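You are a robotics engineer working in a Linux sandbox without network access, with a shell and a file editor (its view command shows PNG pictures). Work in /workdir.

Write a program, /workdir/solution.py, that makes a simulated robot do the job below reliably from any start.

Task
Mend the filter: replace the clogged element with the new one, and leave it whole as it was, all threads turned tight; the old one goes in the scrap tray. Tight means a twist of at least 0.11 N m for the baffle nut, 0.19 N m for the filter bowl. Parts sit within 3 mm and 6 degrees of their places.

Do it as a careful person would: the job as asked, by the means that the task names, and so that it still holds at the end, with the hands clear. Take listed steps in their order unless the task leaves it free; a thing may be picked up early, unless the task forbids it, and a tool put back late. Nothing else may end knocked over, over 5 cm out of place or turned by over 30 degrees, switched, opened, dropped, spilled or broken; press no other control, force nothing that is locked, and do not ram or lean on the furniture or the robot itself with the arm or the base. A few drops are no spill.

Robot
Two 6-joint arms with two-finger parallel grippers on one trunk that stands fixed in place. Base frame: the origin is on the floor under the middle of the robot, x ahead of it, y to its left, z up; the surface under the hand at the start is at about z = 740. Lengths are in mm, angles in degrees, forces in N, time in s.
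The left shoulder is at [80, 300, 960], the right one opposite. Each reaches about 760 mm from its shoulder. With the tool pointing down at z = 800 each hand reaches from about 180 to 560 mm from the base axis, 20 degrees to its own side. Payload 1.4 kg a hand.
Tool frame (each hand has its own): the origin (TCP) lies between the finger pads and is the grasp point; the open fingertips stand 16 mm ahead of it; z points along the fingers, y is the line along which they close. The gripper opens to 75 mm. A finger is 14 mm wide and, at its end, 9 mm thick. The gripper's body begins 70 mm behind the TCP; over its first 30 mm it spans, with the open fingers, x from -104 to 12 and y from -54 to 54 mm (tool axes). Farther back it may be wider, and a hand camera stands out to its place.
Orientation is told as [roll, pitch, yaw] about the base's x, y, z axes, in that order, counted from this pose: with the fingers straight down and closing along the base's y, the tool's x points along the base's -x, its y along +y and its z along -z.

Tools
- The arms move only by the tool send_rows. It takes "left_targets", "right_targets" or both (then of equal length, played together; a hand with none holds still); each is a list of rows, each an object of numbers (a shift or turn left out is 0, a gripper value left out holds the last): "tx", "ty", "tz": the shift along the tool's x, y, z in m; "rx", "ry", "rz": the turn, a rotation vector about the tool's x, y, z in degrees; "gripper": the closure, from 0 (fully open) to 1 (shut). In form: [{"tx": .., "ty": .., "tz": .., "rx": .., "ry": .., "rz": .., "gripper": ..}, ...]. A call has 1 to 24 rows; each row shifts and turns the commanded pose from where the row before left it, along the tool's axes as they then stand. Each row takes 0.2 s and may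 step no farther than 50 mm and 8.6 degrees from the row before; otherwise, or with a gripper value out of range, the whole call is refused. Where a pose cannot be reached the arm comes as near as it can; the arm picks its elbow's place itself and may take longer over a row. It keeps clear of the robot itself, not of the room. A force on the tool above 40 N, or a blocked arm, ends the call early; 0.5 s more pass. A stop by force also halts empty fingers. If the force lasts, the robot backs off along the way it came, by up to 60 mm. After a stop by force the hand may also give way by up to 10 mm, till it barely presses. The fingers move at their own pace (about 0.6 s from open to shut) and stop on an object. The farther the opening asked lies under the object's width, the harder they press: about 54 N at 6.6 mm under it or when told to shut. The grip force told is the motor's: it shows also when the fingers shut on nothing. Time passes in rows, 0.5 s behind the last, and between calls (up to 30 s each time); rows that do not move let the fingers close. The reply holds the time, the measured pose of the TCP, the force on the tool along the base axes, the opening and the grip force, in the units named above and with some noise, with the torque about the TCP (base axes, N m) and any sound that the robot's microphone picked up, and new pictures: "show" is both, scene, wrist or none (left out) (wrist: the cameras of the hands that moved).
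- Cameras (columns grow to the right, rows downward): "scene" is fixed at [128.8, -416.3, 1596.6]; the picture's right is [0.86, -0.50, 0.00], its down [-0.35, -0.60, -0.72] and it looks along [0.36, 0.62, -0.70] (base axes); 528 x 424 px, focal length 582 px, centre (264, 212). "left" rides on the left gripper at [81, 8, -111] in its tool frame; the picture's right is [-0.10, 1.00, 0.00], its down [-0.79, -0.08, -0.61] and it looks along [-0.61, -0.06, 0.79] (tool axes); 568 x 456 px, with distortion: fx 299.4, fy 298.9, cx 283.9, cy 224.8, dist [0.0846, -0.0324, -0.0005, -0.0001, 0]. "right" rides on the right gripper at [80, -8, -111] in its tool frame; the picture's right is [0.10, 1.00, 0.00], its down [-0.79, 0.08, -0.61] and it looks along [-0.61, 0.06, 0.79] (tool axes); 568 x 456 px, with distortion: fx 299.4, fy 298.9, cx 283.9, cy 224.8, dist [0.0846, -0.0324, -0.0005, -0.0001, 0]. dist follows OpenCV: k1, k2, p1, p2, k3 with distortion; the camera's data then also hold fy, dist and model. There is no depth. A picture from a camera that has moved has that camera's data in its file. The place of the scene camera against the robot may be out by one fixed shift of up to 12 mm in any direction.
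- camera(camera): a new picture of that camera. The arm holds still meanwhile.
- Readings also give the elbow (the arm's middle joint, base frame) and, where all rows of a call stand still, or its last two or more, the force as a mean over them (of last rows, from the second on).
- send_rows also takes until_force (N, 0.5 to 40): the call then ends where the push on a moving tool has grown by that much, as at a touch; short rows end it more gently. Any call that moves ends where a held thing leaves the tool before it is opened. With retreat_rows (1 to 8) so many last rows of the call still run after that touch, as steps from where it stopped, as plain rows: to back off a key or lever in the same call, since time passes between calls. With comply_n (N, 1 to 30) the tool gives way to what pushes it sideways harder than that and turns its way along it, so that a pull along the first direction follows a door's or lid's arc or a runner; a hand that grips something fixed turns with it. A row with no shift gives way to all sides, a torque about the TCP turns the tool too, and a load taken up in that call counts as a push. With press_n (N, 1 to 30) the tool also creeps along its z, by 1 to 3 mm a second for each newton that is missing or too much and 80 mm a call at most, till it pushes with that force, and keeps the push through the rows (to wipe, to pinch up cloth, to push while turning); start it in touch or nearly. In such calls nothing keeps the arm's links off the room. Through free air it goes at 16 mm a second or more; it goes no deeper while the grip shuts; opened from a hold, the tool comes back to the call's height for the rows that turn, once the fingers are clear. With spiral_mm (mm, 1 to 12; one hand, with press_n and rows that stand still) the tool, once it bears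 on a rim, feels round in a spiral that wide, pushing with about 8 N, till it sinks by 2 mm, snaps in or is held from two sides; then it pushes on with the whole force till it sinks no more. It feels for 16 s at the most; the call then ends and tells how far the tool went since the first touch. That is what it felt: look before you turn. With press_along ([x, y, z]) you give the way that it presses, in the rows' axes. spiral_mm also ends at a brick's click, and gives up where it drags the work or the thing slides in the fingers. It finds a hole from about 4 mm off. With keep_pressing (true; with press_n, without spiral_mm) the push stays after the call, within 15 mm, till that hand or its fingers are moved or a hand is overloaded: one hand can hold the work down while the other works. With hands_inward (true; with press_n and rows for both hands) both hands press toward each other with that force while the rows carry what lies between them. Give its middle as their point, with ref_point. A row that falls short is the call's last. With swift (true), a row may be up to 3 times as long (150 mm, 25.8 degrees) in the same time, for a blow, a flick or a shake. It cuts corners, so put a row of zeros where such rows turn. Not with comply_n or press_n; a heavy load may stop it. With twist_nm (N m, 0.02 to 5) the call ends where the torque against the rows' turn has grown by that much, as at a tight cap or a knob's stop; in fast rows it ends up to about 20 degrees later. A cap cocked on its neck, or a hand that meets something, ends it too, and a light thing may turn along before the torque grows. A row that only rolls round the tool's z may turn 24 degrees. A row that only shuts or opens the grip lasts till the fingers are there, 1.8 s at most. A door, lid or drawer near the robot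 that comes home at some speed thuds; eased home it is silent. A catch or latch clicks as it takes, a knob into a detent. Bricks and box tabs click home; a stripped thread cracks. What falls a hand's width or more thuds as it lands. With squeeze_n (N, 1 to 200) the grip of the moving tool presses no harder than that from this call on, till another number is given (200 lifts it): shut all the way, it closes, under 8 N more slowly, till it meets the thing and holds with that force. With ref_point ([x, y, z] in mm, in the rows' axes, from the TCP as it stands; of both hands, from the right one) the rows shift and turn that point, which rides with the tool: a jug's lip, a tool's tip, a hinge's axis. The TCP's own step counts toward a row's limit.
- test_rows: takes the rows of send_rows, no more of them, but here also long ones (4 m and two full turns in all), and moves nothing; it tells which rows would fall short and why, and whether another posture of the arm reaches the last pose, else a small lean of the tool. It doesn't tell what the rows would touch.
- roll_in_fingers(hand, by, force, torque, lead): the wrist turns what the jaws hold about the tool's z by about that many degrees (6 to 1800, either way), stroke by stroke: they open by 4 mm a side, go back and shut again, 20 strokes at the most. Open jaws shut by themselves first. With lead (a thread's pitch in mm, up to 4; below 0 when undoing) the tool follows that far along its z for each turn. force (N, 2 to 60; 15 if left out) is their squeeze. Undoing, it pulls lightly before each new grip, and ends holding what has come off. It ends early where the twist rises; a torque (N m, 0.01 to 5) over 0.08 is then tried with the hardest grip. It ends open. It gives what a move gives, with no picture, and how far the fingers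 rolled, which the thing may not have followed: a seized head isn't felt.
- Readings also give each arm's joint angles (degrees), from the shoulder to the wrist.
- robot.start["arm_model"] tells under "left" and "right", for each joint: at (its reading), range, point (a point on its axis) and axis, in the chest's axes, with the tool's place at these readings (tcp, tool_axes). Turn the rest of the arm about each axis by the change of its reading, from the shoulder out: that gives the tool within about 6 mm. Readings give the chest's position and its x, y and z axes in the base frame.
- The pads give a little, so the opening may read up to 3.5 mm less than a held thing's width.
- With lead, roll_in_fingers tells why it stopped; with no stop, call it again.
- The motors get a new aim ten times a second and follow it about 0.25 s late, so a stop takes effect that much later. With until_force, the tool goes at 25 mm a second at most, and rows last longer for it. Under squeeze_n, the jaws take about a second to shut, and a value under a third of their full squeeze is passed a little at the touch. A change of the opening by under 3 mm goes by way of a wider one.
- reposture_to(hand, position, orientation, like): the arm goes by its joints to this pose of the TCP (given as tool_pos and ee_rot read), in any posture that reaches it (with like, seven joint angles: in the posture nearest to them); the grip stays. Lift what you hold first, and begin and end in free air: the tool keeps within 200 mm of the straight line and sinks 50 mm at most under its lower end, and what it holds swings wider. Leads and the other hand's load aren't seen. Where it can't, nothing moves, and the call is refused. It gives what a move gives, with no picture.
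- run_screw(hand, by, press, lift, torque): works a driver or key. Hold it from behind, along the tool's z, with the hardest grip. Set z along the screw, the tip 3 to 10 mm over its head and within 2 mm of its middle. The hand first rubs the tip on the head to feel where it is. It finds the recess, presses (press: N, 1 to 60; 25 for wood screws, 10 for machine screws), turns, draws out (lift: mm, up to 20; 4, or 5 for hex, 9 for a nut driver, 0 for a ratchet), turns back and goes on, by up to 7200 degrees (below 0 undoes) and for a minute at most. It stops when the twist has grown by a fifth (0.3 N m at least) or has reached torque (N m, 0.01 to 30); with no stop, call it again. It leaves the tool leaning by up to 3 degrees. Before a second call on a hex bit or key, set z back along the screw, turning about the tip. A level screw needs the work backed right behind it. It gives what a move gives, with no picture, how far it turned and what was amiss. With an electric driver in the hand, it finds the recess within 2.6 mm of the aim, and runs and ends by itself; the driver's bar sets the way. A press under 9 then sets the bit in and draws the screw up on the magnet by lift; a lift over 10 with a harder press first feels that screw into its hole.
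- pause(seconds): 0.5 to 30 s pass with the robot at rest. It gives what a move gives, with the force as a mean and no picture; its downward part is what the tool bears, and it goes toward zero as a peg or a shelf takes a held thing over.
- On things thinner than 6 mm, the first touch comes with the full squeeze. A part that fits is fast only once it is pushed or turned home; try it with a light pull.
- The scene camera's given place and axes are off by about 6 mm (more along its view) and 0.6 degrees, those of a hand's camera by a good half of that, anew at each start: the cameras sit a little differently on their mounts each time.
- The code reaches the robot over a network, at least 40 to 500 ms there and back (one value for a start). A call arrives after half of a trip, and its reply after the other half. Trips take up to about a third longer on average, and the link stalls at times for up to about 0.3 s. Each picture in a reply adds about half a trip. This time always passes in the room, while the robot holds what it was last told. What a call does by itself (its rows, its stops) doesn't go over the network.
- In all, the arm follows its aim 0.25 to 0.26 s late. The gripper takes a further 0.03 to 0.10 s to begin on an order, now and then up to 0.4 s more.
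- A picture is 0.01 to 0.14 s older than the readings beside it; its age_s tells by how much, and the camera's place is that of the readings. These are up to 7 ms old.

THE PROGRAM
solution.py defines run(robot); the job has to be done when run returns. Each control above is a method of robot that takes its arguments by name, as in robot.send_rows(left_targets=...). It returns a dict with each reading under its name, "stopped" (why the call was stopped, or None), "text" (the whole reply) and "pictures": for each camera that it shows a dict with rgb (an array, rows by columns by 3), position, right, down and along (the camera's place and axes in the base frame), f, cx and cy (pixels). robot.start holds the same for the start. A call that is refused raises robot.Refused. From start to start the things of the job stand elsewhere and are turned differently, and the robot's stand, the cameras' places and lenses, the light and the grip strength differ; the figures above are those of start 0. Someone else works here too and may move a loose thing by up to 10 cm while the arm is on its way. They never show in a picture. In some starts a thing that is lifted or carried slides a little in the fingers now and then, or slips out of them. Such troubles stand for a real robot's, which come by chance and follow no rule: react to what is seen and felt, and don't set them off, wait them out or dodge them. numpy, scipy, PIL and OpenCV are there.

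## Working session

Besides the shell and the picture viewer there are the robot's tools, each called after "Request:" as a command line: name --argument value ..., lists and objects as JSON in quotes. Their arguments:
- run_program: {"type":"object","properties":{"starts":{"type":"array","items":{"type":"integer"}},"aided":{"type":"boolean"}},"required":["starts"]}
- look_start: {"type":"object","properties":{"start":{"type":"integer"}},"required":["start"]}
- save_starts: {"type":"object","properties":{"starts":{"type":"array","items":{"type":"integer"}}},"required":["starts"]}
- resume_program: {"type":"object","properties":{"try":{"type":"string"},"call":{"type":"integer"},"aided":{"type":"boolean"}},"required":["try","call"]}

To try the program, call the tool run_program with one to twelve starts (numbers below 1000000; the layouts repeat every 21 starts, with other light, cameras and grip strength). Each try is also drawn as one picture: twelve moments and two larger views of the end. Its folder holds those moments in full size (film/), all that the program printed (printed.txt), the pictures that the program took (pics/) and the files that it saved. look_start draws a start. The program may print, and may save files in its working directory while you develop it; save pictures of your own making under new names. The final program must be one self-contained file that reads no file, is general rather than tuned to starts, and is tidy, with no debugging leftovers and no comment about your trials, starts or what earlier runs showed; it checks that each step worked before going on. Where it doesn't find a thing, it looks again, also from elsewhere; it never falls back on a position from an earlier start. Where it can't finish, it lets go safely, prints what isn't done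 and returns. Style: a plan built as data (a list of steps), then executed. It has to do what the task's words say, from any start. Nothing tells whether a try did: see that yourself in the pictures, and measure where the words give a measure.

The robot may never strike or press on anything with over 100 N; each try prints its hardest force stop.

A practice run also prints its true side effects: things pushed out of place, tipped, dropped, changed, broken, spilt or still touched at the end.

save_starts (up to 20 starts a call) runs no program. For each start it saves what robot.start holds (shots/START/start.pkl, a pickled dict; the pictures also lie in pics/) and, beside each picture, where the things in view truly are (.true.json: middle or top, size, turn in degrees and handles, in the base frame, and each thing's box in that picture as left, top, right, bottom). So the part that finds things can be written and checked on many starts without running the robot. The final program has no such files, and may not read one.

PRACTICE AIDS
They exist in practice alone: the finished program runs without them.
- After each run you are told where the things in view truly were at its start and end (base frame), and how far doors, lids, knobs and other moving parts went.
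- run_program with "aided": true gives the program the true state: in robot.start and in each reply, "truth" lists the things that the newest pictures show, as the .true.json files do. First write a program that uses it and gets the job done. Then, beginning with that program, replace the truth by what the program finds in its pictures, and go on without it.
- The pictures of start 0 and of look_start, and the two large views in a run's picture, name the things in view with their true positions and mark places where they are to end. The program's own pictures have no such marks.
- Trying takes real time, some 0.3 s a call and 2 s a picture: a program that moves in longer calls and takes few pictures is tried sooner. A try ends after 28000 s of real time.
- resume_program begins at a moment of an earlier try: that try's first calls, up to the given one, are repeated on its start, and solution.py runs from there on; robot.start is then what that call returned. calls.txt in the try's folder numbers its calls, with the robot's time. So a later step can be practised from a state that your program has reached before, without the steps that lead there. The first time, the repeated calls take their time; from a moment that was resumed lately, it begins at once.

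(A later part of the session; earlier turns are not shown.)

```bash
cd /workdir && cp dev/final_045.py solution.py && cat parts/p1_vision.py
```

```text
from contextlib import suppress
from dataclasses import dataclass, replace
from functools import cached_property
from itertools import product
from typing import Callable

import cv2
import numpy as np
from numpy.linalg import inv, norm
from scipy.spatial.transform import Rotation

TABLE = 740.0
REACH = 740.0  # no hand gets farther ahead
UP = np.array([0.0, 0.0, 1.0])
DOWN_TOOL = np.diag([-1.0, 1.0, -1.0])
LIGHT, RED, BLUE = np.eye(3)
WARM = RED - 0.5 * BLUE
ANY = np.zeros(3)


# ------------------------------------------------------------------ poses

def turn(vector):
    """Rotation matrix of a rotation vector in degrees."""
    return cv2.Rodrigues(np.radians(np.asarray(vector, float)))[0]


def turn_of(rotation):
    return np.degrees(Rotation.from_matrix(rotation).as_rotvec())


def frame(position=(0, 0, 0), rotation=np.eye(3)):
    pose = np.eye(4)
    pose[:3, :3], pose[:3, 3] = rotation, position
    return pose


def apply(pose, points):
    return np.asarray(points, float) @ pose[:3, :3].T + pose[:3, 3]


def shifted(pose, twist):
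    """The pose moved by twist[:3] and turned on the spot by twist[3:], in the outer axes."""
    twist = np.r_[twist, np.zeros(6 - len(twist))]
    return frame(pose[:3, 3] + twist[:3], turn(twist[3:]) @ pose[:3, :3])


def gap(start, goal):
    """The twist that takes one pose to another."""
    return np.r_[goal[:3, 3] - start[:3, 3], turn_of(goal[:3, :3] @ start[:3, :3].T)]


def heading(vector):
    return np.degrees(np.arctan2(vector[1], vector[0]))


def level(angle):
    return np.array([np.cos(np.radians(angle)), np.sin(np.radians(angle)), 0.0])


def wrapped(angle):
    return (angle + 180) % 360 - 180


def apart(one, other):
    """Level distance between points."""
    return norm((one - other)[..., :2], axis=-1)


def is_upright(pose):
    return pose[2, 2] > 0.7


def tool_at(point, yaw, tilt):
    """Tool pose whose fingers lean from straight down by tilt toward the heading yaw."""
    return frame(point, turn([0, 0, yaw]) @ turn([0, -tilt, 0]) @ DOWN_TOOL)


def yaw_of(tool):
    return heading(-tool[:3, 0])


def tilt_of(tool):
    return np.degrees(np.arctan2(-tool[2, 0], -tool[2, 2]))


# ------------------------------------------------------------------ edges and pictures
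# An edge sample has four rows: point, tangent, outward direction, and the mix of the
# channels LIGHT, RED and BLUE that rises outward (ANY: a change of any kind will do).

def rise(change, mix):
    """How much a change of the channels looks like the edge that the mix describes."""
    return np.where(mix.any(-1), (change * mix).sum(-1), norm(change * [1, 2, 1.5], axis=-1) - 1.5)


def line(start, end, outward, mix, count):
    start, end = np.array(start, float), np.array(end, float)
    edges = np.zeros((count, 4, 3))
    edges[:, 0] = start + np.outer((np.arange(count) + 0.5) / count, end - start)
    edges[:, 1], edges[:, 2], edges[:, 3] = (end - start) / norm(end - start), outward, mix
    return edges


def arc(radius, z, middle, half, outward, mix, count):
    """Part of a circle round the z axis; outward is given as (radial, axial)."""
    radial = np.array([level(middle + half * (2 * (i + 0.5) / count - 1)) for i in range(count)])
    edges = np.zeros((count, 4, 3))
    edges[:, 0], edges[:, 1] = radius * radial + z * UP, np.cross(UP, radial)
    edges[:, 2], edges[:, 3] = outward[0] * radial + outward[1] * UP, mix
    return edges


def flanks(eye, radius, low, high, mix, count):
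    """The two straight outlines of a cylinder round the z axis."""
    half = np.degrees(np.arccos(min(radius / max(norm(eye[:2]), 1e-6), 0.99)))
    sides = [level(heading(eye) + sign * half) for sign in (-1, 1)]
    return np.concatenate([line(radius * u + low * UP, radius * u + high * UP, u, mix, count) for u in sides])


def drum(radius, low, high):
    return np.array([radius * level(a) + z * UP for a in range(0, 360, 20) for z in (low, high)])


def block(half_x, half_y, low, high):
    return np.array([(i * half_x, j * half_y, z) for i in (-1, 1) for j in (-1, 1) for z in (low, high)], float)


def carried(pose, edges):
    edges = edges.copy()
    edges[:, :3] = edges[:, :3] @ pose[:3, :3].T
    edges[:, 0] += pose[:3, 3]
    return edges


def placed(outline, pose):
    """The outline of a thing that is set at this pose."""
    return lambda eye: [(carried(pose, edges), []) for edges, _ in outline(apply(inv(pose), eye))]


class Shot:
    """One picture: its lens, its pose, and the part of it that the hand hides."""

    def __init__(self, picture):
        self.rgb = np.asarray(picture["rgb"])
        r, g, b = np.moveaxis(self.rgb.astype(np.float32), 2, 0)
        self.channels = cv2.GaussianBlur(np.dstack([(r + g + b) / 3, r - g, b - (r + g) / 2]), (0, 0), 0.6)
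        self.focal = np.array([picture["f"], picture.get("fy", picture["f"])])
        self.centre = np.array([picture["cx"], picture["cy"]])
        self.dist = np.array(picture.get("dist", np.zeros(5)), float)
        self.size = np.array(self.rgb.shape[1::-1])
        u, _, vt = np.linalg.svd(np.array([picture["right"], picture["down"], picture["along"]]).T)
        self.pose = frame(picture["position"], u @ vt)
        self.hidden = np.zeros(self.rgb.shape[:2], np.uint8)

    def project(self, points):
        """Pixels of points given in the camera's frame."""
        xy = points[..., :2] / np.maximum(points[..., 2:], 1)
        r2 = np.minimum((xy ** 2).sum(-1, keepdims=True), 2.5)
        k1, k2, skew = self.dist[0], self.dist[1], self.dist[[3, 2]]
        xy = xy * (1 + k1 * r2 + k2 * r2 ** 2 + 2 * (xy @ skew)[..., None]) + r2 * skew
        return xy * self.focal + self.centre

    def sample(self, pixels):
        pixels = pixels.astype(np.float32)
        return cv2.remap(self.channels, pixels[..., 0], pixels[..., 1], cv2.INTER_LINEAR,
                         borderMode=cv2.BORDER_REPLICATE)

    def cover(self, solids, grow=2):
        """Mask of convex solids given in the camera's frame."""
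        mask = np.zeros(self.rgb.shape[:2], np.uint8)
        for solid in solids:
            hull = cv2.convexHull(np.round(self.project(solid)).clip(-3000, 3000).astype(np.int32))
            cv2.fillConvexPoly(mask, hull, 1)
            if grow:
                cv2.polylines(mask, [hull], True, 1, 2 * grow)
        return mask

    def shows(self, points, mask):
        pixels = np.round(self.project(points)).astype(int)
        inside = ((pixels >= 3) & (pixels < self.size - 3)).all(-1) & (points[..., 2] > 20)
        pixels = pixels.clip(0, self.size - 1)
        return inside & (mask[pixels[..., 1], pixels[..., 0]] == 0)

    def visible(self, view, layers):
        """Of layers [(edges, solids in front of them)], the samples that can be seen."""
        return np.concatenate([
            edges[self.shows(apply(view, edges[:, 0]), self.hidden | self.cover([apply(view, s) for s in solids]))]
            for edges, solids in layers])

    @cached_property
    def surfaces(self):
        """Masks of the brown table, of white paper and of the red tray."""
        light, red, blue = np.moveaxis(cv2.GaussianBlur(self.channels, (0, 0), 1.2), 2, 0)
        red, blue = red / (light + 1), blue / (light + 1)
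        brownish = (red > 0.03) & (red < 0.4) & (blue < -0.17) & (blue > -0.55) & (light > 40) & (self.hidden == 0)
        if brownish.sum() < 1000:
            return dict(table=brownish, paper=brownish & False, tray=red > 0.55)
        bright, warm = np.median(light[brownish]), red - np.median(red[brownish])
        cool = blue - np.median(blue[brownish])
        return dict(table=(np.hypot(warm, cool) < 0.075) & (light > 0.3 * bright),
                    paper=(np.hypot(warm + 0.15, cool - 0.2) < 0.1) & (light > bright), tray=red > 0.55)

    def marks(self, points, mask):
        """Which points of the room lie in the mask, and which can be seen at all."""
        points = apply(inv(self.pose), points)
        return self.shows(points, self.hidden | ~mask), self.shows(points, self.hidden)

    def bare_round(self, spots, radius):
        """Whether enough bare table or tray shows round the spots, on their near side or all round."""
        toward = (self.pose[:3, 3] - spots) * [1, 1, 0]
        toward /= norm(toward, axis=-1, keepdims=True)
        ring = np.array([spots + radius * toward @ turn(angle * UP) for angle in range(-90, 270, 15)])
        bare, seen = self.marks(ring, self.surfaces["table"] | self.surfaces["tray"])
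        return (bare[:13].sum(0) >= 0.5 * seen[:13].sum(0)) | (bare.sum(0) >= 0.4 * seen.sum(0))

    def hide(self, solids):
        """Leaves out of account what these solids of the room cover."""
        self.hidden |= self.cover([apply(inv(self.pose), solid) for solid in solids])

    def normals(self, edges):
        pixels = self.project(edges[:, 0])
        tangent = self.project(edges[:, 0] + 0.2 * edges[:, 1]) - pixels
        outward = self.project(edges[:, 0] + 0.2 * edges[:, 2]) - pixels
        normal = tangent[:, ::-1] * [1, -1] / (norm(tangent, axis=1, keepdims=True) + 1e-9)
        return pixels, normal * np.where((normal * outward).sum(1) < 0, -1, 1)[:, None]

    def steps(self, pixels, normal, mix, span):
        """Offset and height of the best step in the picture along each normal."""
        offsets = np.arange(-span - 1, span + 1.01, 0.5)
        ray = pixels[:, None] + normal[:, None] * offsets[:, None]
        along = (normal[:, ::-1] * [1, -1])[:, None]
        colours = sum(self.sample(ray + k * along) for k in (-1, 0, 1)) / 3
        shade = np.clip(colours[..., 0].mean(1, keepdims=True) / 120, 0.5, 1)
        slope = rise(colours[:, 2:] - colours[:, :-2], mix[:, None]) / shade
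        before, here, after = slope[:, :-2], slope[:, 1:-1], slope[:, 2:]
        offsets = offsets[2:-2]
        merit = np.where((here >= before) & (here > after), here, 0) * np.exp(-0.5 * (offsets / span) ** 2)
        best = np.arange(len(merit)), merit.argmax(1)
        a, b, c = before[best], here[best], after[best]
        found = merit.max(1) > 0
        fine = np.where(found, 0.25 * (a - c) / np.minimum(a - 2 * b + c, -1e-6), 0)
        return offsets[best[1]] + fine, np.where(found, b, 0)


class Fit:
    """The pose of an edge model in a picture.

    outline(eye) gives the model's layers as seen from eye; view(x) gives its pose in the
    camera for the unknowns x, which are expected at zero with the given covariance.
    """

    def __init__(self, shot, outline, view, covariance, reach=0, tries=3):
        self.shot, self.outline, self.view = shot, outline, view
        self.prior = inv(covariance)
        self.x, self.information = np.zeros(len(covariance)), np.zeros_like(covariance)
        self.share, self.count, self.merit = 0.0, 0, -np.inf
        for x in self.guesses(reach, tries):
            self.refine(x)

    def linearise(self, x):
        view = self.view(x)
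        edges = self.shot.visible(view, self.outline(inv(view)[:3, 3]))
        pixels, normal = self.shot.normals(carried(view, edges))
        moved = [self.shot.project(apply(self.view(x + 0.01 * step), edges[:, 0])) for step in np.eye(len(x))]
        return edges, pixels, normal, (np.stack(moved, -1) - pixels[..., None]) / 0.01

    def guesses(self, reach, tries):
        """Starting values: zero, and the best shifts of the whole outline within reach pixels."""
        zero = np.zeros(len(self.x))
        edges, pixels, normal, motion = self.linearise(zero)
        if not reach or len(edges) < 8:
            return [zero]
        ticks = np.arange(-reach, reach + 0.1, 2.0)
        shifts = np.stack(np.meshgrid(ticks, ticks), -1).reshape(-1, 1, 2)
        contrast = self.shot.sample(pixels + shifts + 2 * normal) - self.shot.sample(pixels + shifts - 2 * normal)
        merit = rise(contrast, edges[:, 3]).clip(-15, 15).mean(1)
        motion = motion.reshape(-1, len(zero))
        guesses = [zero]
        for _ in range(tries):
            shift = shifts[merit.argmax(), 0]
            merit[norm(shifts[:, 0] - shift, axis=1) < 7] = -np.inf
            guesses.append(np.linalg.solve(motion.T @ motion / len(edges) + self.prior,
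                                           motion.T @ np.tile(shift, len(edges)) / len(edges)))
        return guesses

    def refine(self, x):
        for span in (7, 5, 3.5, 2.5, 2, 2):
            edges, pixels, normal, motion = self.linearise(x)
            if len(edges) < 8:
                return
            offset, height = self.shot.steps(pixels, normal, edges[:, 3], span)
            jacobian = np.einsum("ijk,ij->ik", motion, normal)
            step = np.zeros(len(x))
            for _ in range(3):
                miss = offset - jacobian @ step
                weight = np.clip((height - 1) / 3, 0, 1) / (1 + (3 * miss / span) ** 2) / 0.8 ** 2
                information = jacobian.T @ (jacobian * weight[:, None])
                step = np.linalg.solve(information + self.prior, jacobian.T @ (weight * offset) - self.prior @ x)
            x = x + step
        good = (np.abs(miss) < 0.9) & (height > 1.5)
        merit = (np.clip(height / 5, 0, 1) * np.exp(-miss ** 2)).mean() - 0.004 * x @ self.prior @ x
        if merit > self.merit:
            self.x, self.information, self.merit = x, information, merit
            self.share, self.count = good.mean(), good.sum()
            self.debug = pixels, pixels + normal * offset[:, None], good


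def fit_near(shot, outline, pose, spread, reach=14):
    """Fits an outline to a thing expected at pose; spread is the expected error in the thing's own axes."""
    fit = Fit(shot, outline, lambda x: inv(shot.pose) @ pose @ frame(x[:3], turn(x[3:])), np.diag(spread) ** 2, reach)
    fit.pose = shot.pose @ fit.view(fit.x)
    note_fit("near", fit)
    return fit


def likely_spots(shot, outline, count, allowed=None):
    """The places on the table where an outline, with its x axis away from the camera, best matches the picture.

    allowed(spots) tells which places come into question.
    """
    eye = shot.pose[:3, 3]
    pixels = np.stack(np.meshgrid(*[np.arange(0.0, size, 3) for size in shot.size]), -1).reshape(-1, 1, 2)
    flat = cv2.undistortPoints((pixels - shot.centre) / shot.focal, np.eye(3), shot.dist)[:, 0]
    rays = np.c_[flat, np.ones(len(flat))] @ shot.pose[:3, :3].T
    rays = rays[(rays[:, 2] < -0.3 * norm(rays, axis=1)) & (norm(rays[:, :2], axis=1) > 0.05)]
    spots = eye + rays * (TABLE - eye[2]) / rays[:, 2:]
    away = rays * [1, 1, 0] / norm(rays[:, :2], axis=1, keepdims=True)
    axes = np.stack([away, np.cross(UP, away), 0 * away + UP], 1)
    edges = np.concatenate([layer for layer, _ in outline(np.array([-200, 0, eye[2] - TABLE]))])[::2]
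    wanted = shot.marks(spots + np.median(edges[:, 0], 0) @ axes, ~shot.surfaces["table"])[0] & (spots[:, 0] < REACH)
    if allowed:
        wanted &= allowed(spots)
    if not wanted.any():
        return []
    spots, axes = spots[wanted], axes[wanted] @ shot.pose[:3, :3]
    points = apply(inv(shot.pose), spots)[:, None] + edges[:, 0] @ axes
    outward = edges[:, 2] @ axes * points[..., 2:] * 2 / shot.focal[0]
    contrast = shot.sample(shot.project(points + outward)) - shot.sample(shot.project(points - outward))
    merit = (rise(contrast, edges[:, 3]).clip(-10, 20) * shot.shows(points, shot.hidden)).mean(1)
    best = []
    while len(best) < count and merit.max() > 7:
        best.append(spots[merit.argmax()])
        merit[apart(spots, best[-1]) < 30] = 0
    return best
```

```bash
cd /workdir && cat parts/p2_arm.py parts/p3_models.py
```

```text
# ------------------------------------------------------------------ the hand

CAMERA = np.array([81.0, 0.0, -118.0])
EASY_TILT = 12.0  # midway between the leans at which the body and the camera come down to the table
LOWEST_GRIP = 86.0  # a tool that is any lower over the filter has its fingertips in the socket


class Trouble(Exception):
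    """A step did not work."""


def finger_outline(width):
    edges = []
    for s in (-1, 1):
        def at(x, thickness, z):
            return x, s * (width / 2 + thickness), z
        edges += [line(at(6.6, 3.23, 12.5), at(6.6, 7.35, -10.7), (0, s, 0), LIGHT, 10),
                  line(at(6.6, 8.27, -13.65), at(6.6, 19.97, -41.7), (0, s, 0), LIGHT, 12),
                  line(at(-13.4, 0.84, 10.5), at(-23.5, 0.84, -3), (0, -s, 0), LIGHT, 6),
                  line(at(-23.5, 0.84, -3), at(-37.3, 0.84, -25), (0, -s, 0), LIGHT, 8),
                  line(at(6.6, 0.5, 15), at(6.6, 2, 15), UP, LIGHT, 3)]
    return [(np.concatenate(edges), [])]


def hand_solids(width):
    """Fingers and body as convex solids in the tool's frame."""
    tip = [(7, 0, 15), (7, 3, 15), (-8, 0, 16), (-8, 3, 16), (7, 8, -12), (7, 0, -12), (-29, 0, -12)]
    root = [(7, 0, -12), (7, 8, -12), (-29, 0, -12), (7, 25, -51), (7, 27, -60), (7, 0, -60), (-55, 0, -60),
            (-55, 27, -60)]
    fingers = [(np.array(part) + [0, width / 2, 0]) * [1, s, 1] for part in (tip, root) for s in (-1, 1)]
    return fingers + [block(56, 56, -100, -56) - [44, 0, 0]]


def hand_balls(width):
    """Balls (x, y, z, radius) round the fingers, the body, the wrist and the camera."""
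    finger = (0, 2, 10, 7), (-6, 3, -4, 12), (-12, 6, -25, 18), (-22, 10, -48, 24), (-60, 4, -50, 22)
    fingers = [(x, s * (width / 2 + y), z, r) for x, y, z, r in finger for s in (-1, 1)]
    body = [(x, y, -80, 28) for x in (-80, -46, -14) for y in (-30, 30)] + [(-44, 0, -130, 50), (-44, 0, -175, 75)]
    return np.array(fingers + body + [(30, 0, -125, 30), (*CAMERA, 35)], float)


def row(pose, twist):
    shift, rotation = twist.reshape(2, 3) @ pose[:3, :3]
    return dict(zip(("tx", "ty", "tz", "rx", "ry", "rz"), np.r_[shift / 1000, rotation].tolist()))


class Arm:
    """One arm: its kinematics, the error of its readings, and moves that allow for its friction."""

    STIFFNESS = np.radians([80.0, 80.0, 80.0, 10.0, 10.0, 10.0])  # N m per degree
    BAND = np.array([0.2, 1.25, 0.85, 0.65, 0.6, 0.5])
    FINE = np.array([0.04, 0.05, 0.06, 0.12, 0.12, 0.2])
    SCALE = np.array([1, 1, 1, 3.5, 3.5, 3.5])
    MARGIN, STRAIGHT = 7.0, 28.0
    TRIMMERS = [1, 3, 4]

    def __init__(self, robot, side):
        self.robot, self.side, self.outward = robot, side, 1 if side == "left" else -1
        start = robot.start
        model = start["arm_model"][side]
        real = self.real = norm(model["axis"], axis=1) > 0.5
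        chest = frame(start["chest position"], np.array(start["chest axes"]).T)
        self.zero = np.array(model["at"])[real]
        self.limits = np.array(model["range"])[real] + [self.MARGIN, -self.MARGIN]
        self.pivots = apply(chest, np.array(model["point"])[real])
        self.axes = np.array(model["axis"])[real] @ chest[:3, :3].T
        self.axes /= norm(self.axes, axis=1, keepdims=True)
        self.rest = self.aim = self.told(start)
        self.q = self.aim_q = self.zero
        self.load, self.grip, self.grip_seen = None, np.eye(4), True
        self.error = np.zeros(18)
        self.doubt = np.diag(np.r_[np.full(6, 0.5), 8, 8, 6, 2.5, 2.5, 2.5, 1.5, 1.5, 1.5, 1.5, 1.5, 1.5] ** 2)
        self.seen_q = self.zero
        self.mount = self.told_mount = inv(self.rest) @ Shot(start["pictures"][side]).pose
        self.mount_share = 0.7
        self.read(start)

    def told(self, reply):
        lean = Rotation.from_euler("xyz", reply[self.side + "_ee_rot"], degrees=True).as_matrix()
        return frame(reply[self.side + "_tool_pos"], lean @ DOWN_TOOL)

    def read(self, reply):
        self.reply = reply
        q = np.array(reply[self.side + "_joint angles"])[self.real]
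        pose, jacobian = self.forward(q)
        self.q = q + self.step(jacobian, gap(pose, self.told(reply)), 16)
        self.width = reply[self.side + "_width"]

    def forward(self, q):
        """The tool's pose by the motors, and its twist per degree of each joint."""
        chain, axes, pivots = np.eye(4), [], []
        for axis, pivot, angle in zip(self.axes, self.pivots, q - self.zero):
            axes.append(chain[:3, :3] @ axis)
            pivots.append(apply(chain, pivot))
            rotation = turn(axis * angle)
            chain = chain @ frame(pivot - rotation @ pivot, rotation)
        pose = chain @ self.rest
        return pose, np.c_[np.radians(np.cross(axes, pose[:3, 3] - np.array(pivots))), axes].T

    def error_basis(self, q):
        """The reading's error is made of joint offsets, a twist fixed in the room and one fixed in the tool."""
        pose, jacobian = self.forward(q)
        return pose, jacobian, np.c_[jacobian, np.eye(6), np.kron(np.eye(2), pose[:3, :3])]

    def true_forward(self, q):
        pose, jacobian, basis = self.error_basis(q)
        return shifted(pose, basis @ self.error), jacobian

    @property
    def pose(self):
        return self.true_forward(self.q)[0]

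    def step(self, jacobian, miss, damping):
        jacobian = self.SCALE[:, None] * jacobian
        return np.linalg.solve(jacobian.T @ jacobian + damping * np.eye(6), jacobian.T @ (self.SCALE * miss))

    def joints(self, goal, q):
        """The joint angles near q that truly give the pose, or None."""
        for _ in range(30):
            pose, jacobian = self.true_forward(q)
            miss = gap(pose, goal)
            if norm(self.SCALE * miss) < 0.02:
                return q if q[2] > self.STRAIGHT else None
            step = self.step(jacobian, miss, 0.01)
            q = (q + step * min(1, 25 / np.abs(step).max())).clip(*self.limits.T)
        return None

    def reaches(self, poses):
        q = self.zero
        for pose in poses:
            q = self.joints(pose, q)
            if q is None:
                return False
        return True

    def keeps_clear(self, poses):
        """Asks the robot whether the arm gets through the poses without meeting the robot itself."""
        aim, q, rows = self.aim, self.zero, []
        for pose in poses:
            q = self.joints(pose, q)
            if q is None:
                return False
            rows.append(row(aim, gap(aim, self.forward(q)[0])))
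            aim = self.forward(q)[0]
        text = self.robot.test_rows(**{self.side + "_targets": rows})["text"]
        note_text(text)
        return "would meet" not in text

    def radial(self, point):
        return heading(point - self.pivots[0])

    @property
    def twist(self):
        """The torque about the upright that acts on the tool."""
        return self.reply[self.side + "_ft_torque"][2]

    def call(self, rows, wait=0, **options):
        rows = rows + [{"tx": 0.0} for _ in range(wait)]
        for first in range(0, len(rows), 24):
            self.read(self.robot.send_rows(**{self.side + "_targets": rows[first:first + 24]}, **options))
            note(self, self.reply)
            if self.reply["stopped"]:
                raise Trouble(f"the {self.side} arm stopped: {self.reply['stopped']}")
            if "out of reach" in self.reply["text"]:
                raise Trouble(f"the {self.side} arm fell short")
            if self.load and self.width < self.load.width - 7:
                raise Trouble(f"the {self.load.name} slipped out of the fingers")

    def sync(self):
        """Makes the motors' aim known, by setting it to where the tool is."""
        self.aim, self.aim_q = self.told(self.reply), self.q
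        self.read(self.robot.reposture_to(hand=self.side, position=self.reply[self.side + "_tool_pos"],
                                          orientation=self.reply[self.side + "_ee_rot"],
                                          like=self.reply[self.side + "_joint angles"]))
        note(self, self.reply)

    def rows_to(self, q):
        """Rows that take the motors' aim to these joint angles."""
        twist = gap(self.aim, self.forward(q)[0])
        count = int(max(norm(twist[:3]) / 48, norm(twist[3:]) / 8.5)) + 1
        rows = []
        for _ in range(count):
            rows.append(row(self.aim, twist / count))
            self.aim = shifted(self.aim, twist / count)
        self.aim_q = q
        return rows

    def lean(self, q, force):
        """How far the aims must lie beyond q for the tool to push with this force."""
        return np.degrees(self.forward(q)[1][:3].T @ force) / 1000 / self.STIFFNESS

    def follow(self, poses, wait=2, push=0.0, jaws=None, squeeze=200):
        """Eases the joints and sets the jaws, then moves through the poses, pushing down with push newtons.

        Each joint's aim leads it by its friction.
        """
        path, skipped = [self.q], 0
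        for pose in poses:
            q = self.joints(pose, path[-1])
            if q is None:
                skipped += 1
            else:
                path, skipped = path + list(np.linspace(path[-1], q, skipped + 2)[1:]), 0
        if skipped:
            raise Trouble(f"a pose is out of the {self.side} arm's reach")
        rows = [] if jaws is None else self.rows_to(self.q) + [{"gripper": 1 - jaws / 75}]
        sense, run = np.zeros(6), np.zeros(6)
        for before, q in zip(path, path[1:]):
            step = q - before
            run = np.where(run * step > 0, run + step, step)
            sense = np.where(np.abs(run) > self.FINE, np.sign(run), 0.5 * sense)
            rows += self.rows_to(q + sense * self.BAND + self.lean(q, -push * UP))
        self.call(rows, wait, **({} if jaws is None else {"squeeze_n": squeeze}))

    def move(self, *goals, speed=25.0, **options):
        """Moves along straight lines from goal to goal; speed is the length of a row."""
        poses = [self.pose]
        for goal in goals:
            start, twist = poses[-1], gap(poses[-1], goal)
            count = int(max(norm(twist[:3]) / speed, norm(twist[3:]) / 7.3)) + 1
            poses += [shifted(start, twist * (i + 1) / count) for i in range(count)]
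        self.follow(poses[1:], **options)

    def trim(self, point, goal, within=0.35, tries=5):
        """Brings a point of the tool to the goal by three joints, while friction holds the others."""
        breakaway = {sense: 0.85 * sense * self.BAND for sense in (-1, 1)}
        for _ in range(tries):
            pose, jacobian = self.true_forward(self.q)
            here = apply(pose, point)
            lead = self.aim_q - self.q
            if norm((goal - here) * [1, 1, 0.4]) < within or np.abs(lead).max() > 2.5:
                break
            for sense in (-1, 1):
                breakaway[sense] = np.where(sense * lead > 0.5 * self.BAND, lead, breakaway[sense])
            motion = jacobian[:3] + np.cross(np.radians(jacobian[3:].T), here - pose[:3, 3]).T
            step = np.zeros(6)
            step[self.TRIMMERS] = np.linalg.solve(motion[:, self.TRIMMERS], goal - here)
            lead = np.where(step > 0, breakaway[1], breakaway[-1]) * (np.abs(step) > 0.5 * self.FINE)
            self.call(self.rows_to(self.q + step + lead), wait=1)

    def sink(self, depth):
        """Lowers the tool by the shoulder alone; what stops it early is pressed on softly."""
        step = depth / -self.forward(self.q)[1][2, 1]
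        self.call(self.rows_to(self.q + np.eye(6)[1] * (self.BAND[1] + step / 2))
                  + self.rows_to(self.q + np.eye(6)[1] * (self.BAND[1] + step)), wait=2)

    def jaws(self, width, squeeze=200):
        self.follow([], wait=1, jaws=width, squeeze=squeeze)

    # ---- what the fingers hold

    def take_up(self, part, pose):
        """Notes the pose of the part in the fingers; of two like ends, the one easier to raise counts as its top."""
        grip = inv(self.pose) @ pose
        if part.reversible and abs(tilt_of(inv(grip)) - EASY_TILT) > 90:
            grip = grip @ frame(part.height * UP, turn([0, 180, 0]))
        self.grip = grip @ frame(rotation=turn((heading(grip[1]) - 90) * UP))
        self.load, self.grip_seen = part, True

    def let_go(self, part):
        """Opens the fingers; where they have no room for that, they first raise the part a little."""
        self.load = None
        for _ in range(3):
            self.jaws(part.opening)
            if self.width > part.width + 8:
                return
            self.move(shifted(self.pose, 10 * UP), speed=4, jaws=0, squeeze=part.squeeze)
        self.load = part
        raise Trouble(f"the fingers can't let go of the {part.name}")

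    @property
    def foot(self):
        return (self.pose @ self.grip)[:3, 3]

    @property
    def grips_well(self):
        """Whether the part lies in the fingers about as a good grasp leaves it."""
        tool, part = inv(self.grip), self.load
        return (self.grip_seen and 12 < tilt_of(tool) < 46 and norm(tool[:3, 3] - part.hold * UP) < 13
                and part.seat + tool[2, 3] > LOWEST_GRIP)

    def holding_at(self, foot, yaw, lean=0):
        """The tool's pose at which the held part stands on the spot, leaning up to so far to spare the wrist."""
        upright = tilt_of(inv(self.grip))
        lean = np.clip(upright - EASY_TILT, -lean, lean)
        rotation = tool_at(foot, yaw, upright - lean)[:3, :3]
        on_edge = self.load.radius * abs(np.sin(np.radians(lean))) * UP
        return frame(foot + on_edge - rotation @ self.grip[:3, 3], rotation)

    def load_solids(self):
        return [apply(self.pose @ self.grip, self.load.solid)] if self.load else []

    def check_grip(self, shot, firm):
        """Finds how the part lies in the fingers: where it was, near there, or slid down and swung round."""
        def fits(poses, spread, reach):
            return [fit_near(shot, self.load.outline, pose, spread, reach) for pose in poses]

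        held = self.pose @ self.grip
        slid = (self.pose @ frame(rotation=turn([0, swing, 0])) @ inv(self.pose) @ shifted(held, -slide * UP)
                for slide in np.arange(0, 0.45 * self.load.height, 10) for swing in range(-60, 61, 20))
        searches = [([held], [0.5, 0.3, 0.5, 0.3, 0.5, 0.01], 0)] * firm
        for search in searches + [([held], [4, 1, 4, 1, 4, 0.01], 20), (slid, [5, 1, 5, 1, 8, 0.01], 14)]:
            fit = max(fits(*search), key=lambda fit: fit.merit)
            self.grip_seen = fit.share > 0.6 and fit.count > 15
            if self.grip_seen:
                self.grip = inv(self.pose) @ fit.pose
                return

    # ---- the hand's camera

    def look(self, firm=False):
        """Takes a picture and checks the grip in it; firm expects that the held part has not shifted."""
        shot = Shot(self.robot.camera(camera=self.side)["pictures"][self.side])
        shot.pose = self.pose @ self.mount
        shot.hidden = shot.cover([apply(inv(self.mount), s) for s in hand_solids(self.width)], 3)
        note_shot(self, shot)
        if self.load:
            self.check_grip(shot, firm)
        return shot

    def find_fingers(self, shot):
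        """Sets the camera's place on the hand from where the fingers show, unless they have shown more clearly."""
        hidden, shot.hidden = shot.hidden, np.zeros_like(shot.hidden)
        mount = self.told_mount
        fit = Fit(shot, lambda eye: finger_outline(self.width), lambda x: inv(mount @ frame(x[:3], turn(x[3:]))),
                  np.diag([2.5, 2.5, 5, 0.3, 0.3, 0.3]) ** 2, reach=20)
        shot.hidden = hidden
        note_fit("fingers", fit)
        if fit.share > self.mount_share:
            self.mount, self.mount_share = inv(fit.view(fit.x)), fit.share
            shot.pose = self.pose @ self.mount

    def locate(self, shot, outline, place, reach=14):
        """Corrects the arm's readings from a picture of a fixed thing that stands at place."""
        pose, _, basis = self.error_basis(self.q)
        guess = shifted(pose, basis @ self.error)
        drift = min(np.abs(self.q - self.seen_q).max() / 40, 1.0)
        doubt = self.doubt.copy()
        doubt[:12, :12] += np.diag([0.12] * 6 + [0.6, 0.6, 0.6, 0.12, 0.12, 0.12]) ** 2 * (1 + 4 * drift)
        covariance = basis @ doubt @ basis.T
        fit = Fit(shot, outline, lambda x: inv(shifted(guess, x) @ self.mount) @ place, covariance, reach)
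        note_fit("locate", fit)
        if fit.share < (0.65 if fit.count >= 22 else 0.85) or fit.count < 10:
            return False
        gain = doubt @ basis.T @ inv(covariance)
        self.error = self.error + gain @ fit.x
        self.doubt = doubt - gain @ (covariance - inv(fit.prior + fit.information)) @ gain.T
        self.seen_q = self.q
        shot.pose = self.pose @ self.mount
        return True


# ------------------------------------------------------------------ the things

TILT = 30.0  # lean of the fingers; it keeps the hand's body over the filter
HEAD = [block(29, 29, 5, 57), block(34, 21, 5, 36), block(10, 50, 24, 44)]


def filter_outline(eye, cover=()):
    """The filter's plate, label and socket, less what solids cover; the origin is on the table under its axis."""
    plate = []
    for side, depth, half in ((0, 40, 60), (180, 40, 60), (90, 60, 40), (270, 60, 40)):
        out, along = level(side), level(side + 90) * (half - 2)
        if eye @ out > depth + 0.15 * eye[2]:
            plate.append(line(out * depth - along, out * depth + along, out, RED + 0.3 * LIGHT, int(half * 0.4)))
        else:
            top = out * depth + 4.8 * UP
            plate.append(line(top - along, top + along, out, RED, int(half * 0.4)))
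    layers = [(np.concatenate(plate), HEAD + [drum(27, 55, 68), drum(17, 60, 112), *cover]),
              (arc(23.2, 67.4, heading(eye), 115, (1, 0), LIGHT, 30), [drum(13, 64, 96), *cover])]
    if -eye[0] - 28 > 0.3 * norm(eye - [-28, 0, 46]):
        label = [line((-28.4, -19, z), (-28.4, 19, z), s * UP, -LIGHT, 10) for z, s in ((41.1, -1), (51.7, 1))]
        label += [line((-28.4, s * 21.4, 42.5), (-28.4, s * 21.4, 50), (0, s, 0), -LIGHT, 4) for s in (-1, 1)]
        layers.append((np.concatenate(label), []))
    return layers


def knob_edges(eye):
    front = heading(eye)
    return np.concatenate([flanks(eye, 5.75, 84, 90.5, LIGHT, 3), arc(5.75, 82.3, front, 50, (0, -1), LIGHT, 3),
                           arc(5.75, 91.7, front + 180, 50, (0, 1), LIGHT, 3)])


def bowl_outline(eye):
    """The bowl's blue ring and black knob; the origin is at its open end."""
    front = heading(eye)
    ring = [arc(26.15, 9.9, front, 70, (0, -1), -BLUE, 16), arc(23.7, 27.65, front, 70, (0, 1), -BLUE, 16),
            flanks(eye, 26.25, 12, 26, -BLUE, 6)]
    return [(np.concatenate(ring + [knob_edges(eye)]), [])]


def fallen_bowl_outline(eye):
    """The ring and the glass of a bowl that lies, and its knob if that shows."""
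    front = heading(eye)
    edges = [arc(23.7 if out * (eye[2] - z) > 0 else 26.15, z, front, 60, (0, out), 0.5 * LIGHT - BLUE, 14)
             for z, out in ((9.9, -1), (27.65, 1))]
    edges += [flanks(eye, 26.15, 12, 26, ANY, 5), flanks(eye, 23.15, 36, 68, ANY, 6)]
    return [(np.concatenate(edges + [knob_edges(eye)] * int(eye[2] > 40)), [])]


def seated_bowl_outline(eye):
    return placed(bowl_outline, frame(BOWL.seat * UP))(eye)


def capped_outline(eye):
    """The filter with the bowl anywhere on its thread."""
    return filter_outline(eye, [drum(27, 55, 156)]) + [(flanks(eye, 26.15, 75, 85, -BLUE, 6), [])]


def whole_outline(eye):
    return filter_outline(eye, [drum(27, 55, 142)]) + seated_bowl_outline(eye)


def shaded(eye):
    """Close to the camera a thing lies in the hand's shadow, and may be lighter or darker than its background."""
    return norm(eye) < 200


def nut_outline(eye):
    front, mix = heading(eye), ANY if shaded(eye) else LIGHT
    ends = [arc(15.3, z, front + 180 * (out * (eye[2] - z) > 0), 80, (1, out), mix, 20)
            for z, out in ((0, -1), (12.8, 1))]
    return [(np.concatenate(ends + [flanks(eye, 15.9, 2, 11, mix, 4)]), [])]


def tube_outline(near, far, wall, bore=True):
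    """An element's outline: its wall, and the near and far rim and the bore of an end that shows."""
    def outline(eye):
        front, mixes = heading(eye), [ANY] * 3 if shaded(eye) else [near, far, wall]
        edges = [flanks(eye, 12.57, 3, 29, mixes[2], 6)]
        for z, out in ((0, -1), (32, 1)):
            if out * (eye[2] - z) > 0.15 * norm(eye):
                edges += [arc(12.57, z, front, 80, (1, 0), mixes[0], 11),
                          arc(12.57, z, front + 180, 100, (1, 0), mixes[1], 13)]
                edges += [arc(8.4, z, front, 180, (1, 0), LIGHT, 8 if shaded(eye) else 16)] * bore
            else:
                edges.append(arc(12.57, z, front, 75, (1, out), mixes[2], 12))
        return [(np.concatenate(edges), [])]
    return outline


@dataclass(frozen=True)
class Thread:
    entry: float  # height of the part's foot where the thread begins
    pitch: float
    torque: float  # what it is tightened to, well above what the task asks


@dataclass(frozen=True)
class Part:
    name: str
    outline: Callable
    fallen_outline: Callable
    tone: tuple  # ranges of its lightness and its redness, against the table's
    radius: float
    height: float
    width: float  # between the fingers
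    hold: float  # height of the grasp point over the foot
    squeeze: float
    seat: float  # height of the foot when it sits on the filter
    slack: float  # how much too high it may look once it has dropped in
    stages: tuple  # heights of the foot at which it is centred on its way down onto the filter
    thread: Thread = None
    reversible: bool = True  # its two ends are alike

    @property
    def opening(self):
        return min(self.width + 29, 75)

    @property
    def solid(self):
        return drum(self.radius + 1, 0, self.height)

    def outline_at(self, pose):
        return placed(self.outline if is_upright(pose) else self.fallen_outline, pose)

    def lying(self, yaw):
        """The part's pose when it lies on its side over the origin, with its top toward the heading yaw."""
        return frame(self.radius * UP - self.height / 2 * level(yaw), turn(yaw * UP) @ turn([0, 90, 0]))

    def room(self, pose):
        """The radius of a circle on the table that stays clear of the part."""
        return apart(apply(pose, self.solid), self.spot_under(pose)).max() + 6

    def spot_under(self, pose):
        """The point of the surface under the part's middle."""
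        solid = apply(pose, drum(self.radius, 0, self.height))
        return np.r_[solid[:, :2].mean(0), solid[:, 2].min()]

    def grasp(self, foot, yaw, tilt=TILT):
        """The tool's pose for gripping the part; its axis then runs through the fingers' tips."""
        return tool_at(foot + self.hold * UP - 0.1 * tilt * level(yaw), yaw, tilt)


BOWL = Part("bowl", bowl_outline, fallen_bowl_outline, tone=((0.2, 3), (-2, 0)),
            radius=26.3, height=92, width=46.3, hold=49, squeeze=28, seat=58, slack=1.6, stages=(116, 84, 70),
            thread=Thread(entry=64, pitch=2, torque=0.45), reversible=False)
NUT = Part("baffle nut", nut_outline, nut_outline, tone=((0.1, 0.72), (-0.3, -0.05)),
           radius=15.9, height=12.7, width=31, hold=19.5, squeeze=25, seat=95.7, slack=1.1, stages=(112, 105),
           thread=Thread(entry=101.7, pitch=1, torque=0.3))
ELEMENT = Part("new element", tube_outline(-LIGHT, WARM - LIGHT, WARM), tube_outline(ANY, ANY, -LIGHT, bore=False),
               tone=((0.55, 4), (-0.3, 0.04)),
               radius=12.5, height=32, width=25, hold=27, squeeze=14, seat=63.7, slack=0.9, stages=(110, 80, 70))
CLOGGED = replace(ELEMENT, name="clogged element", outline=tube_outline(ANY, ANY, LIGHT),
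                  fallen_outline=tube_outline(ANY, LIGHT, LIGHT, bore=False), tone=((0.15, 0.85), (0.04, 0.43)))
```

```bash
cd /workdir && cat parts/p4_bench.py parts/p6_plan.py
```

```text
# ------------------------------------------------------------------ the bench

def disc(centre, radius):
    """Points that cover a level disc."""
    return np.array([centre + r * level(a) for r in np.linspace(3, radius, 5) for a in range(0, 360, 20)])


def shows_only(shot, surface, points):
    """Whether the picture shows nothing but this surface at the points."""
    marked, seen = shot.marks(points, shot.surfaces[surface])
    return marked.sum() >= 0.9 * seen.sum()


def spot_filter(shot):
    """The whole filter's pose, if the picture shows it; a lean in the picture is the camera's own."""
    for spot in likely_spots(shot, seated_bowl_outline, 2):
        bowl = fit_near(shot, seated_bowl_outline, frame(spot), [8, 8, 1, 1, 1, 0.01], 6)
        if bowl.share > 0.8 and bowl.count > 35:
            spot = np.r_[bowl.pose[:2, 3], TABLE]
            yaws = heading(spot - shot.pose[:3, 3]) + np.arange(-90, 91, 10)
            fits = [fit_near(shot, whole_outline, frame(spot, turn(yaw * UP)), [5, 5, 4, 2, 2, 6], 0) for yaw in yaws]
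            best = max(fits, key=lambda fit: fit.merit)
            if best.share > 0.75 and best.count > 70:
                eye = shot.pose[:3, 3]
                upright = frame(eye, turn(np.degrees(np.cross(best.pose[:3, 2], UP)))) @ frame(-eye) @ best.pose
                return frame(np.r_[upright[:2, 3], TABLE], turn(heading(upright[:3, 0]) * UP))
    return None


def resting(shot, part, pose, expected=True):
    """The fit of a part that the picture shows at rest near the pose, or None.

    Where it is expected, either a clear outline or bare ground round it will do; elsewhere it takes both.
    """
    posture = frame(rotation=pose[:3, :3])
    spread = [8, 8, 4, 2, 2, 0.01] if is_upright(pose) else [8, 8, 4, 4, 4, 15]
    fit = fit_near(shot, part.outline_at(posture), frame(pose[:3, 3]), spread, 30)
    fit.pose = frame(fit.pose[:3, 3], turn(fit.x[5] * UP)) @ posture
    signs = fit.share > 0.75 and fit.count > 26, shot.bare_round(part.spot_under(fit.pose), part.room(pose))
    return fit if fit.share > 0.6 and fit.count > 24 and (any if expected else all)(signs) else None


def looks_like(shot, part, pose):
    """Whether what the picture shows at the pose has the part's tone near its foot and is no table near its top."""
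    foot, top = (apply(pose, drum(0.4 * part.radius, z * part.height, (z + 0.2) * part.height)) for z in (0.2, 0.6))
    light, red, _ = np.median(shot.sample(shot.project(apply(inv(shot.pose), foot))[None])[0], 0)
    table = np.median(shot.channels[shot.surfaces["table"]], 0)
    tone = light / table[0], red / (light + 1) - table[1] / table[0]
    return (all(low < value < high for value, (low, high) in zip(tone, part.tone))
            and shot.marks(top, shot.surfaces["table"])[0].mean() < 0.35)


class Bench:
    """A map of the table from above: where it is bare, and what stands on it."""

    CELL = 5.0
    TRAY = np.array([140.0, 110.0, 35.0])
    CHEST_FRONT, CHEST_TOP = 163.0, 128.0  # the plate that carries the arms

    def __init__(self):
        ticks = np.arange(0, 900, self.CELL), np.arange(-650, 650, self.CELL), [TABLE]
        self.cells = np.stack(np.meshgrid(*ticks, indexing="ij"), -1)[:, :, 0]
        self.bare = np.zeros(self.cells.shape[:2], bool)
        self.paper = np.zeros_like(self.bare)
        self.filter = self.tray = None
        self.fitted = [CLOGGED, NUT, BOWL]
        self.scrapped = []
        self.spots = {}

    def mark(self, part, fitted):
        self.fitted = [other for other in self.fitted if other is not part] + [part] * fitted

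    def add(self, shot):
        self.bare |= shot.marks(self.cells, shot.surfaces["table"])[0]
        behind = apply(inv(self.filter), self.cells)[..., 0] > 40
        self.paper |= behind & shot.marks(self.cells, shot.surfaces["paper"])[0]

    def bare_ground(self):
        """The bare cells, less the specks that only look like table."""
        return cv2.morphologyEx(self.bare.astype(np.uint8), cv2.MORPH_OPEN, np.ones((5, 5))) > 0

    def leaflet(self):
        """The cells that the leaflet covers or hides: paper with its drawings filled in, less thin strips."""
        joined = self.depth(self.depth(~self.paper | self.bare) < 70) > 65
        covered = joined & ~self.bare_ground()
        return self.depth(self.depth(covered) < 25) < 30

    def spot_part(self, shot, part, fallen=False):
        """The part's pose, if the picture shows it standing or, where it may have fallen, lying."""
        open_ground = self.depth(self.heights(part) < 40) > 8

        def candidates(posture, count):
            def allowed(spots):
                return self.value_at(open_ground, spots) & shot.bare_round(spots, part.room(posture))

            for spot in likely_spots(shot, part.outline_at(posture), count, allowed):
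                away = frame(spot, turn(heading(spot - shot.pose[:3, 3]) * UP))
                fit = resting(shot, part, away @ posture, expected=False)
                if fit and looks_like(shot, part, fit.pose) and self.value_at(open_ground, part.spot_under(fit.pose)):
                    yield fit

        fits = list(candidates(np.eye(4), 4))
        if fallen and not any(fit.share > 0.9 for fit in fits):
            for yaw in range(0, 180 if part.reversible else 360, 30):
                fits += candidates(part.lying(yaw), 2)
        return max(fits, key=lambda fit: fit.merit).pose if fits else None

    def update(self, shot):
        """Follows the parts on the table that have been moved."""
        for part, spot in self.spots.items():
            fit = resting(shot, part, frame(spot))
            pose = self.spot_part(shot, part) if fit is None else fit.pose if fit.share > 0.8 else None
            if pose is not None and apart(pose[:3, 3], spot) < 130:
                self.spots[part] = pose[:3, 3]

    def crowder(self, part):
        """A tall part that stands so close to this one that a hand coming down would brush it, or None."""
        tall = (other for other in self.spots if other.height > part.height + 40)
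        return next((other for other in tall if apart(self.spots[other], self.spots[part]) < 92), None)

    def spot_tray(self, shot):
        """The tray's pose, if the picture shows all of it: where both its foot and its rim look red."""
        red = shot.surfaces["tray"]
        layers = [shot.marks(self.cells + height * UP, red)[0] for height in (0, self.TRAY[2])]
        joined = cv2.dilate((layers[0] & layers[1]).astype(np.uint8), np.ones((3, 3)), iterations=4)
        count, labels = cv2.connectedComponents(joined)
        for label in range(1, count):
            points = self.cells[layers[0] & layers[1] & (labels == label)][:, :2]
            centre, size, yaw = cv2.minAreaRect(points.astype(np.float32))
            if size[0] < size[1]:
                size, yaw = size[::-1], yaw + 90
            note_text(f"tray? {centre} {size} {yaw} {len(points)}")
            if np.abs(size - self.TRAY[:2]).max() < 16 and len(points) > 200:
                return frame([*centre, TABLE], turn(yaw * UP))
        return None

    def in_tray(self, points, margin=0):
        return (np.abs(apply(inv(self.tray), points)[..., :2]) < self.TRAY[:2] / 2 + margin).all(-1)

    def round_filter(self, half_x, half_y):
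        return (np.abs(apply(inv(self.filter), self.cells)[..., :2]) < [half_x, half_y]).all(-1)

    def value_at(self, grid, points):
        index = np.round((points - self.cells[0, 0])[..., :2] / self.CELL).astype(int)
        return grid[tuple(index.clip(0, np.array(grid.shape) - 1).T)]

    def depth(self, mask):
        """How far each cell lies inside the mask."""
        return cv2.distanceTransform(mask.astype(np.uint8), cv2.DIST_L2, 5) * self.CELL

    def heights(self, but=None):
        """The height of what stands on each cell; the leaflet rises steeply from its edge."""
        heights = self.leaflet() * np.minimum(4 * self.depth(~self.bare_ground()), 280)
        stack = max([104] + [part.seat + part.height for part in self.fitted])
        things = [(self.cells[..., 0] < self.CHEST_FRONT, self.CHEST_TOP),
                  (self.round_filter(40, 60), 6), (self.round_filter(36, 52), 45), (self.round_filter(29, 29), 68),
                  (apart(self.cells, self.filter[:3, 3]) < (27 if BOWL in self.fitted else 17), stack)]
        things += [(apart(self.cells, spot) < part.radius + 2, part.height)
                   for part, spot in self.spots.items() if part is not but]
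        if self.tray is not None:
            things.append((self.in_tray(self.cells, 3) & ~self.in_tray(self.cells, -4), self.TRAY[2]))
        for mask, height in things:
            heights = np.maximum(heights, mask * height)
        return heights

    def clearance(self, heights, poses, width):
        """The least gap left round the hand at these poses, and round its camera's line to the last one."""
        target, hand, balls = poses[-1][:3, 3], hand_balls(width), []
        for pose in poses:
            sight = np.linspace(apply(pose, CAMERA), target, 12)[2:-2]
            balls += [np.c_[apply(pose, hand[:, :3]), hand[:, 3]], np.c_[sight, np.full(len(sight), 4)]]
        balls = np.concatenate(balls)
        near = (heights > 0) & (apart(self.cells, target) < 260)
        above = np.maximum(balls[:, 2:3] - TABLE - heights[near], 0)
        gaps = np.hypot(apart(balls[:, None, :3], self.cells[near]), above).min(1, initial=1e3)
        gaps = np.where(balls[:, 3] > 25, np.minimum(gaps, balls[:, 2] - TABLE - 5), gaps)
        return (gaps - balls[:, 3]).min()

    def free_spots(self, part, shoulder):
        """Bare places to set a part down, first those that are roomy and near both the filter and the shoulder."""
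        room = self.depth(self.bare & (self.heights(part) == 0) & ~self.in_tray(self.cells)) - part.radius
        away = apart(self.cells, self.filter[:3, 3])
        others = [apart(self.cells, spot) for other, spot in self.spots.items() if other is not part]
        merit = np.minimum(room, 55) + 0.4 * np.min(others + [0 * room + 150], 0)
        merit -= 0.15 * away + 0.2 * np.abs(apart(self.cells, shoulder) - 400)
        merit -= np.maximum(self.CHEST_FRONT + 190 - self.cells[..., 0], 0)
        merit[(room < 20) | (away < 100 + 0.75 * part.height) | (away > 300)] = -np.inf
        spots = []
        while merit.max() > -np.inf and len(spots) < 40:
            spots.append(self.cells[np.unravel_index(merit.argmax(), merit.shape)])
            merit[apart(self.cells, spots[-1]) < 30] = -np.inf
        return spots


# ------------------------------------------------------------------ the plan

@dataclass(frozen=True)
class Step:
    name: str
    actions: tuple
    parts: tuple = ()


PUT_ON = (Job.take_off_misfit, Job.fetch, Job.put_on)
SCREW_ON = PUT_ON + (Job.run_down, Job.tighten, Job.leave_seated)
PLAN = [
    Step("survey the bench", (Job.get_ready, Job.find_filter, Job.map_bench, Job.choose_worker)),
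    Step("unscrew the bowl", (Job.take_off, Job.set_aside), (BOWL,)),
    Step("unscrew the baffle nut", (Job.take_off, Job.set_aside), (NUT,)),
    Step("scrap the clogged element", (Job.take_off, Job.fetch, Job.scrap), (CLOGGED,)),
    Step("fit the new element", PUT_ON + (Job.leave_seated,), (ELEMENT,)),
    Step("screw the baffle nut on", SCREW_ON, (NUT,)),
    Step("screw the bowl on", SCREW_ON, (BOWL,)),
    Step("take the hands away", (Job.finish,)),
]
TRIES = 6


def carry_out(job, step):
    """Does a step, with further tries after a trouble; tells whether it is done."""
    for attempt in range(TRIES):
        try:
            for action in (Job.recover, Job.trace) if attempt else ():
                action(job)
            for action in step.actions:
                note_action(job, step, action)
                action(job, *step.parts)
            return True
        except (Trouble, job.robot.Refused) as trouble:
            print(f"Trouble at '{step.name}': {trouble}.")
    return False


def run(robot):
    job = Job(robot)
    for number, step in enumerate(PLAN):
        if not carry_out(job, step):
            carry_out(job, Step("let go safely", (Job.recover, Job.finish)))
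            print("Not done: " + "; ".join(left.name for left in PLAN[number:]) + ".")
            return
    print("The filter is mended.")
```

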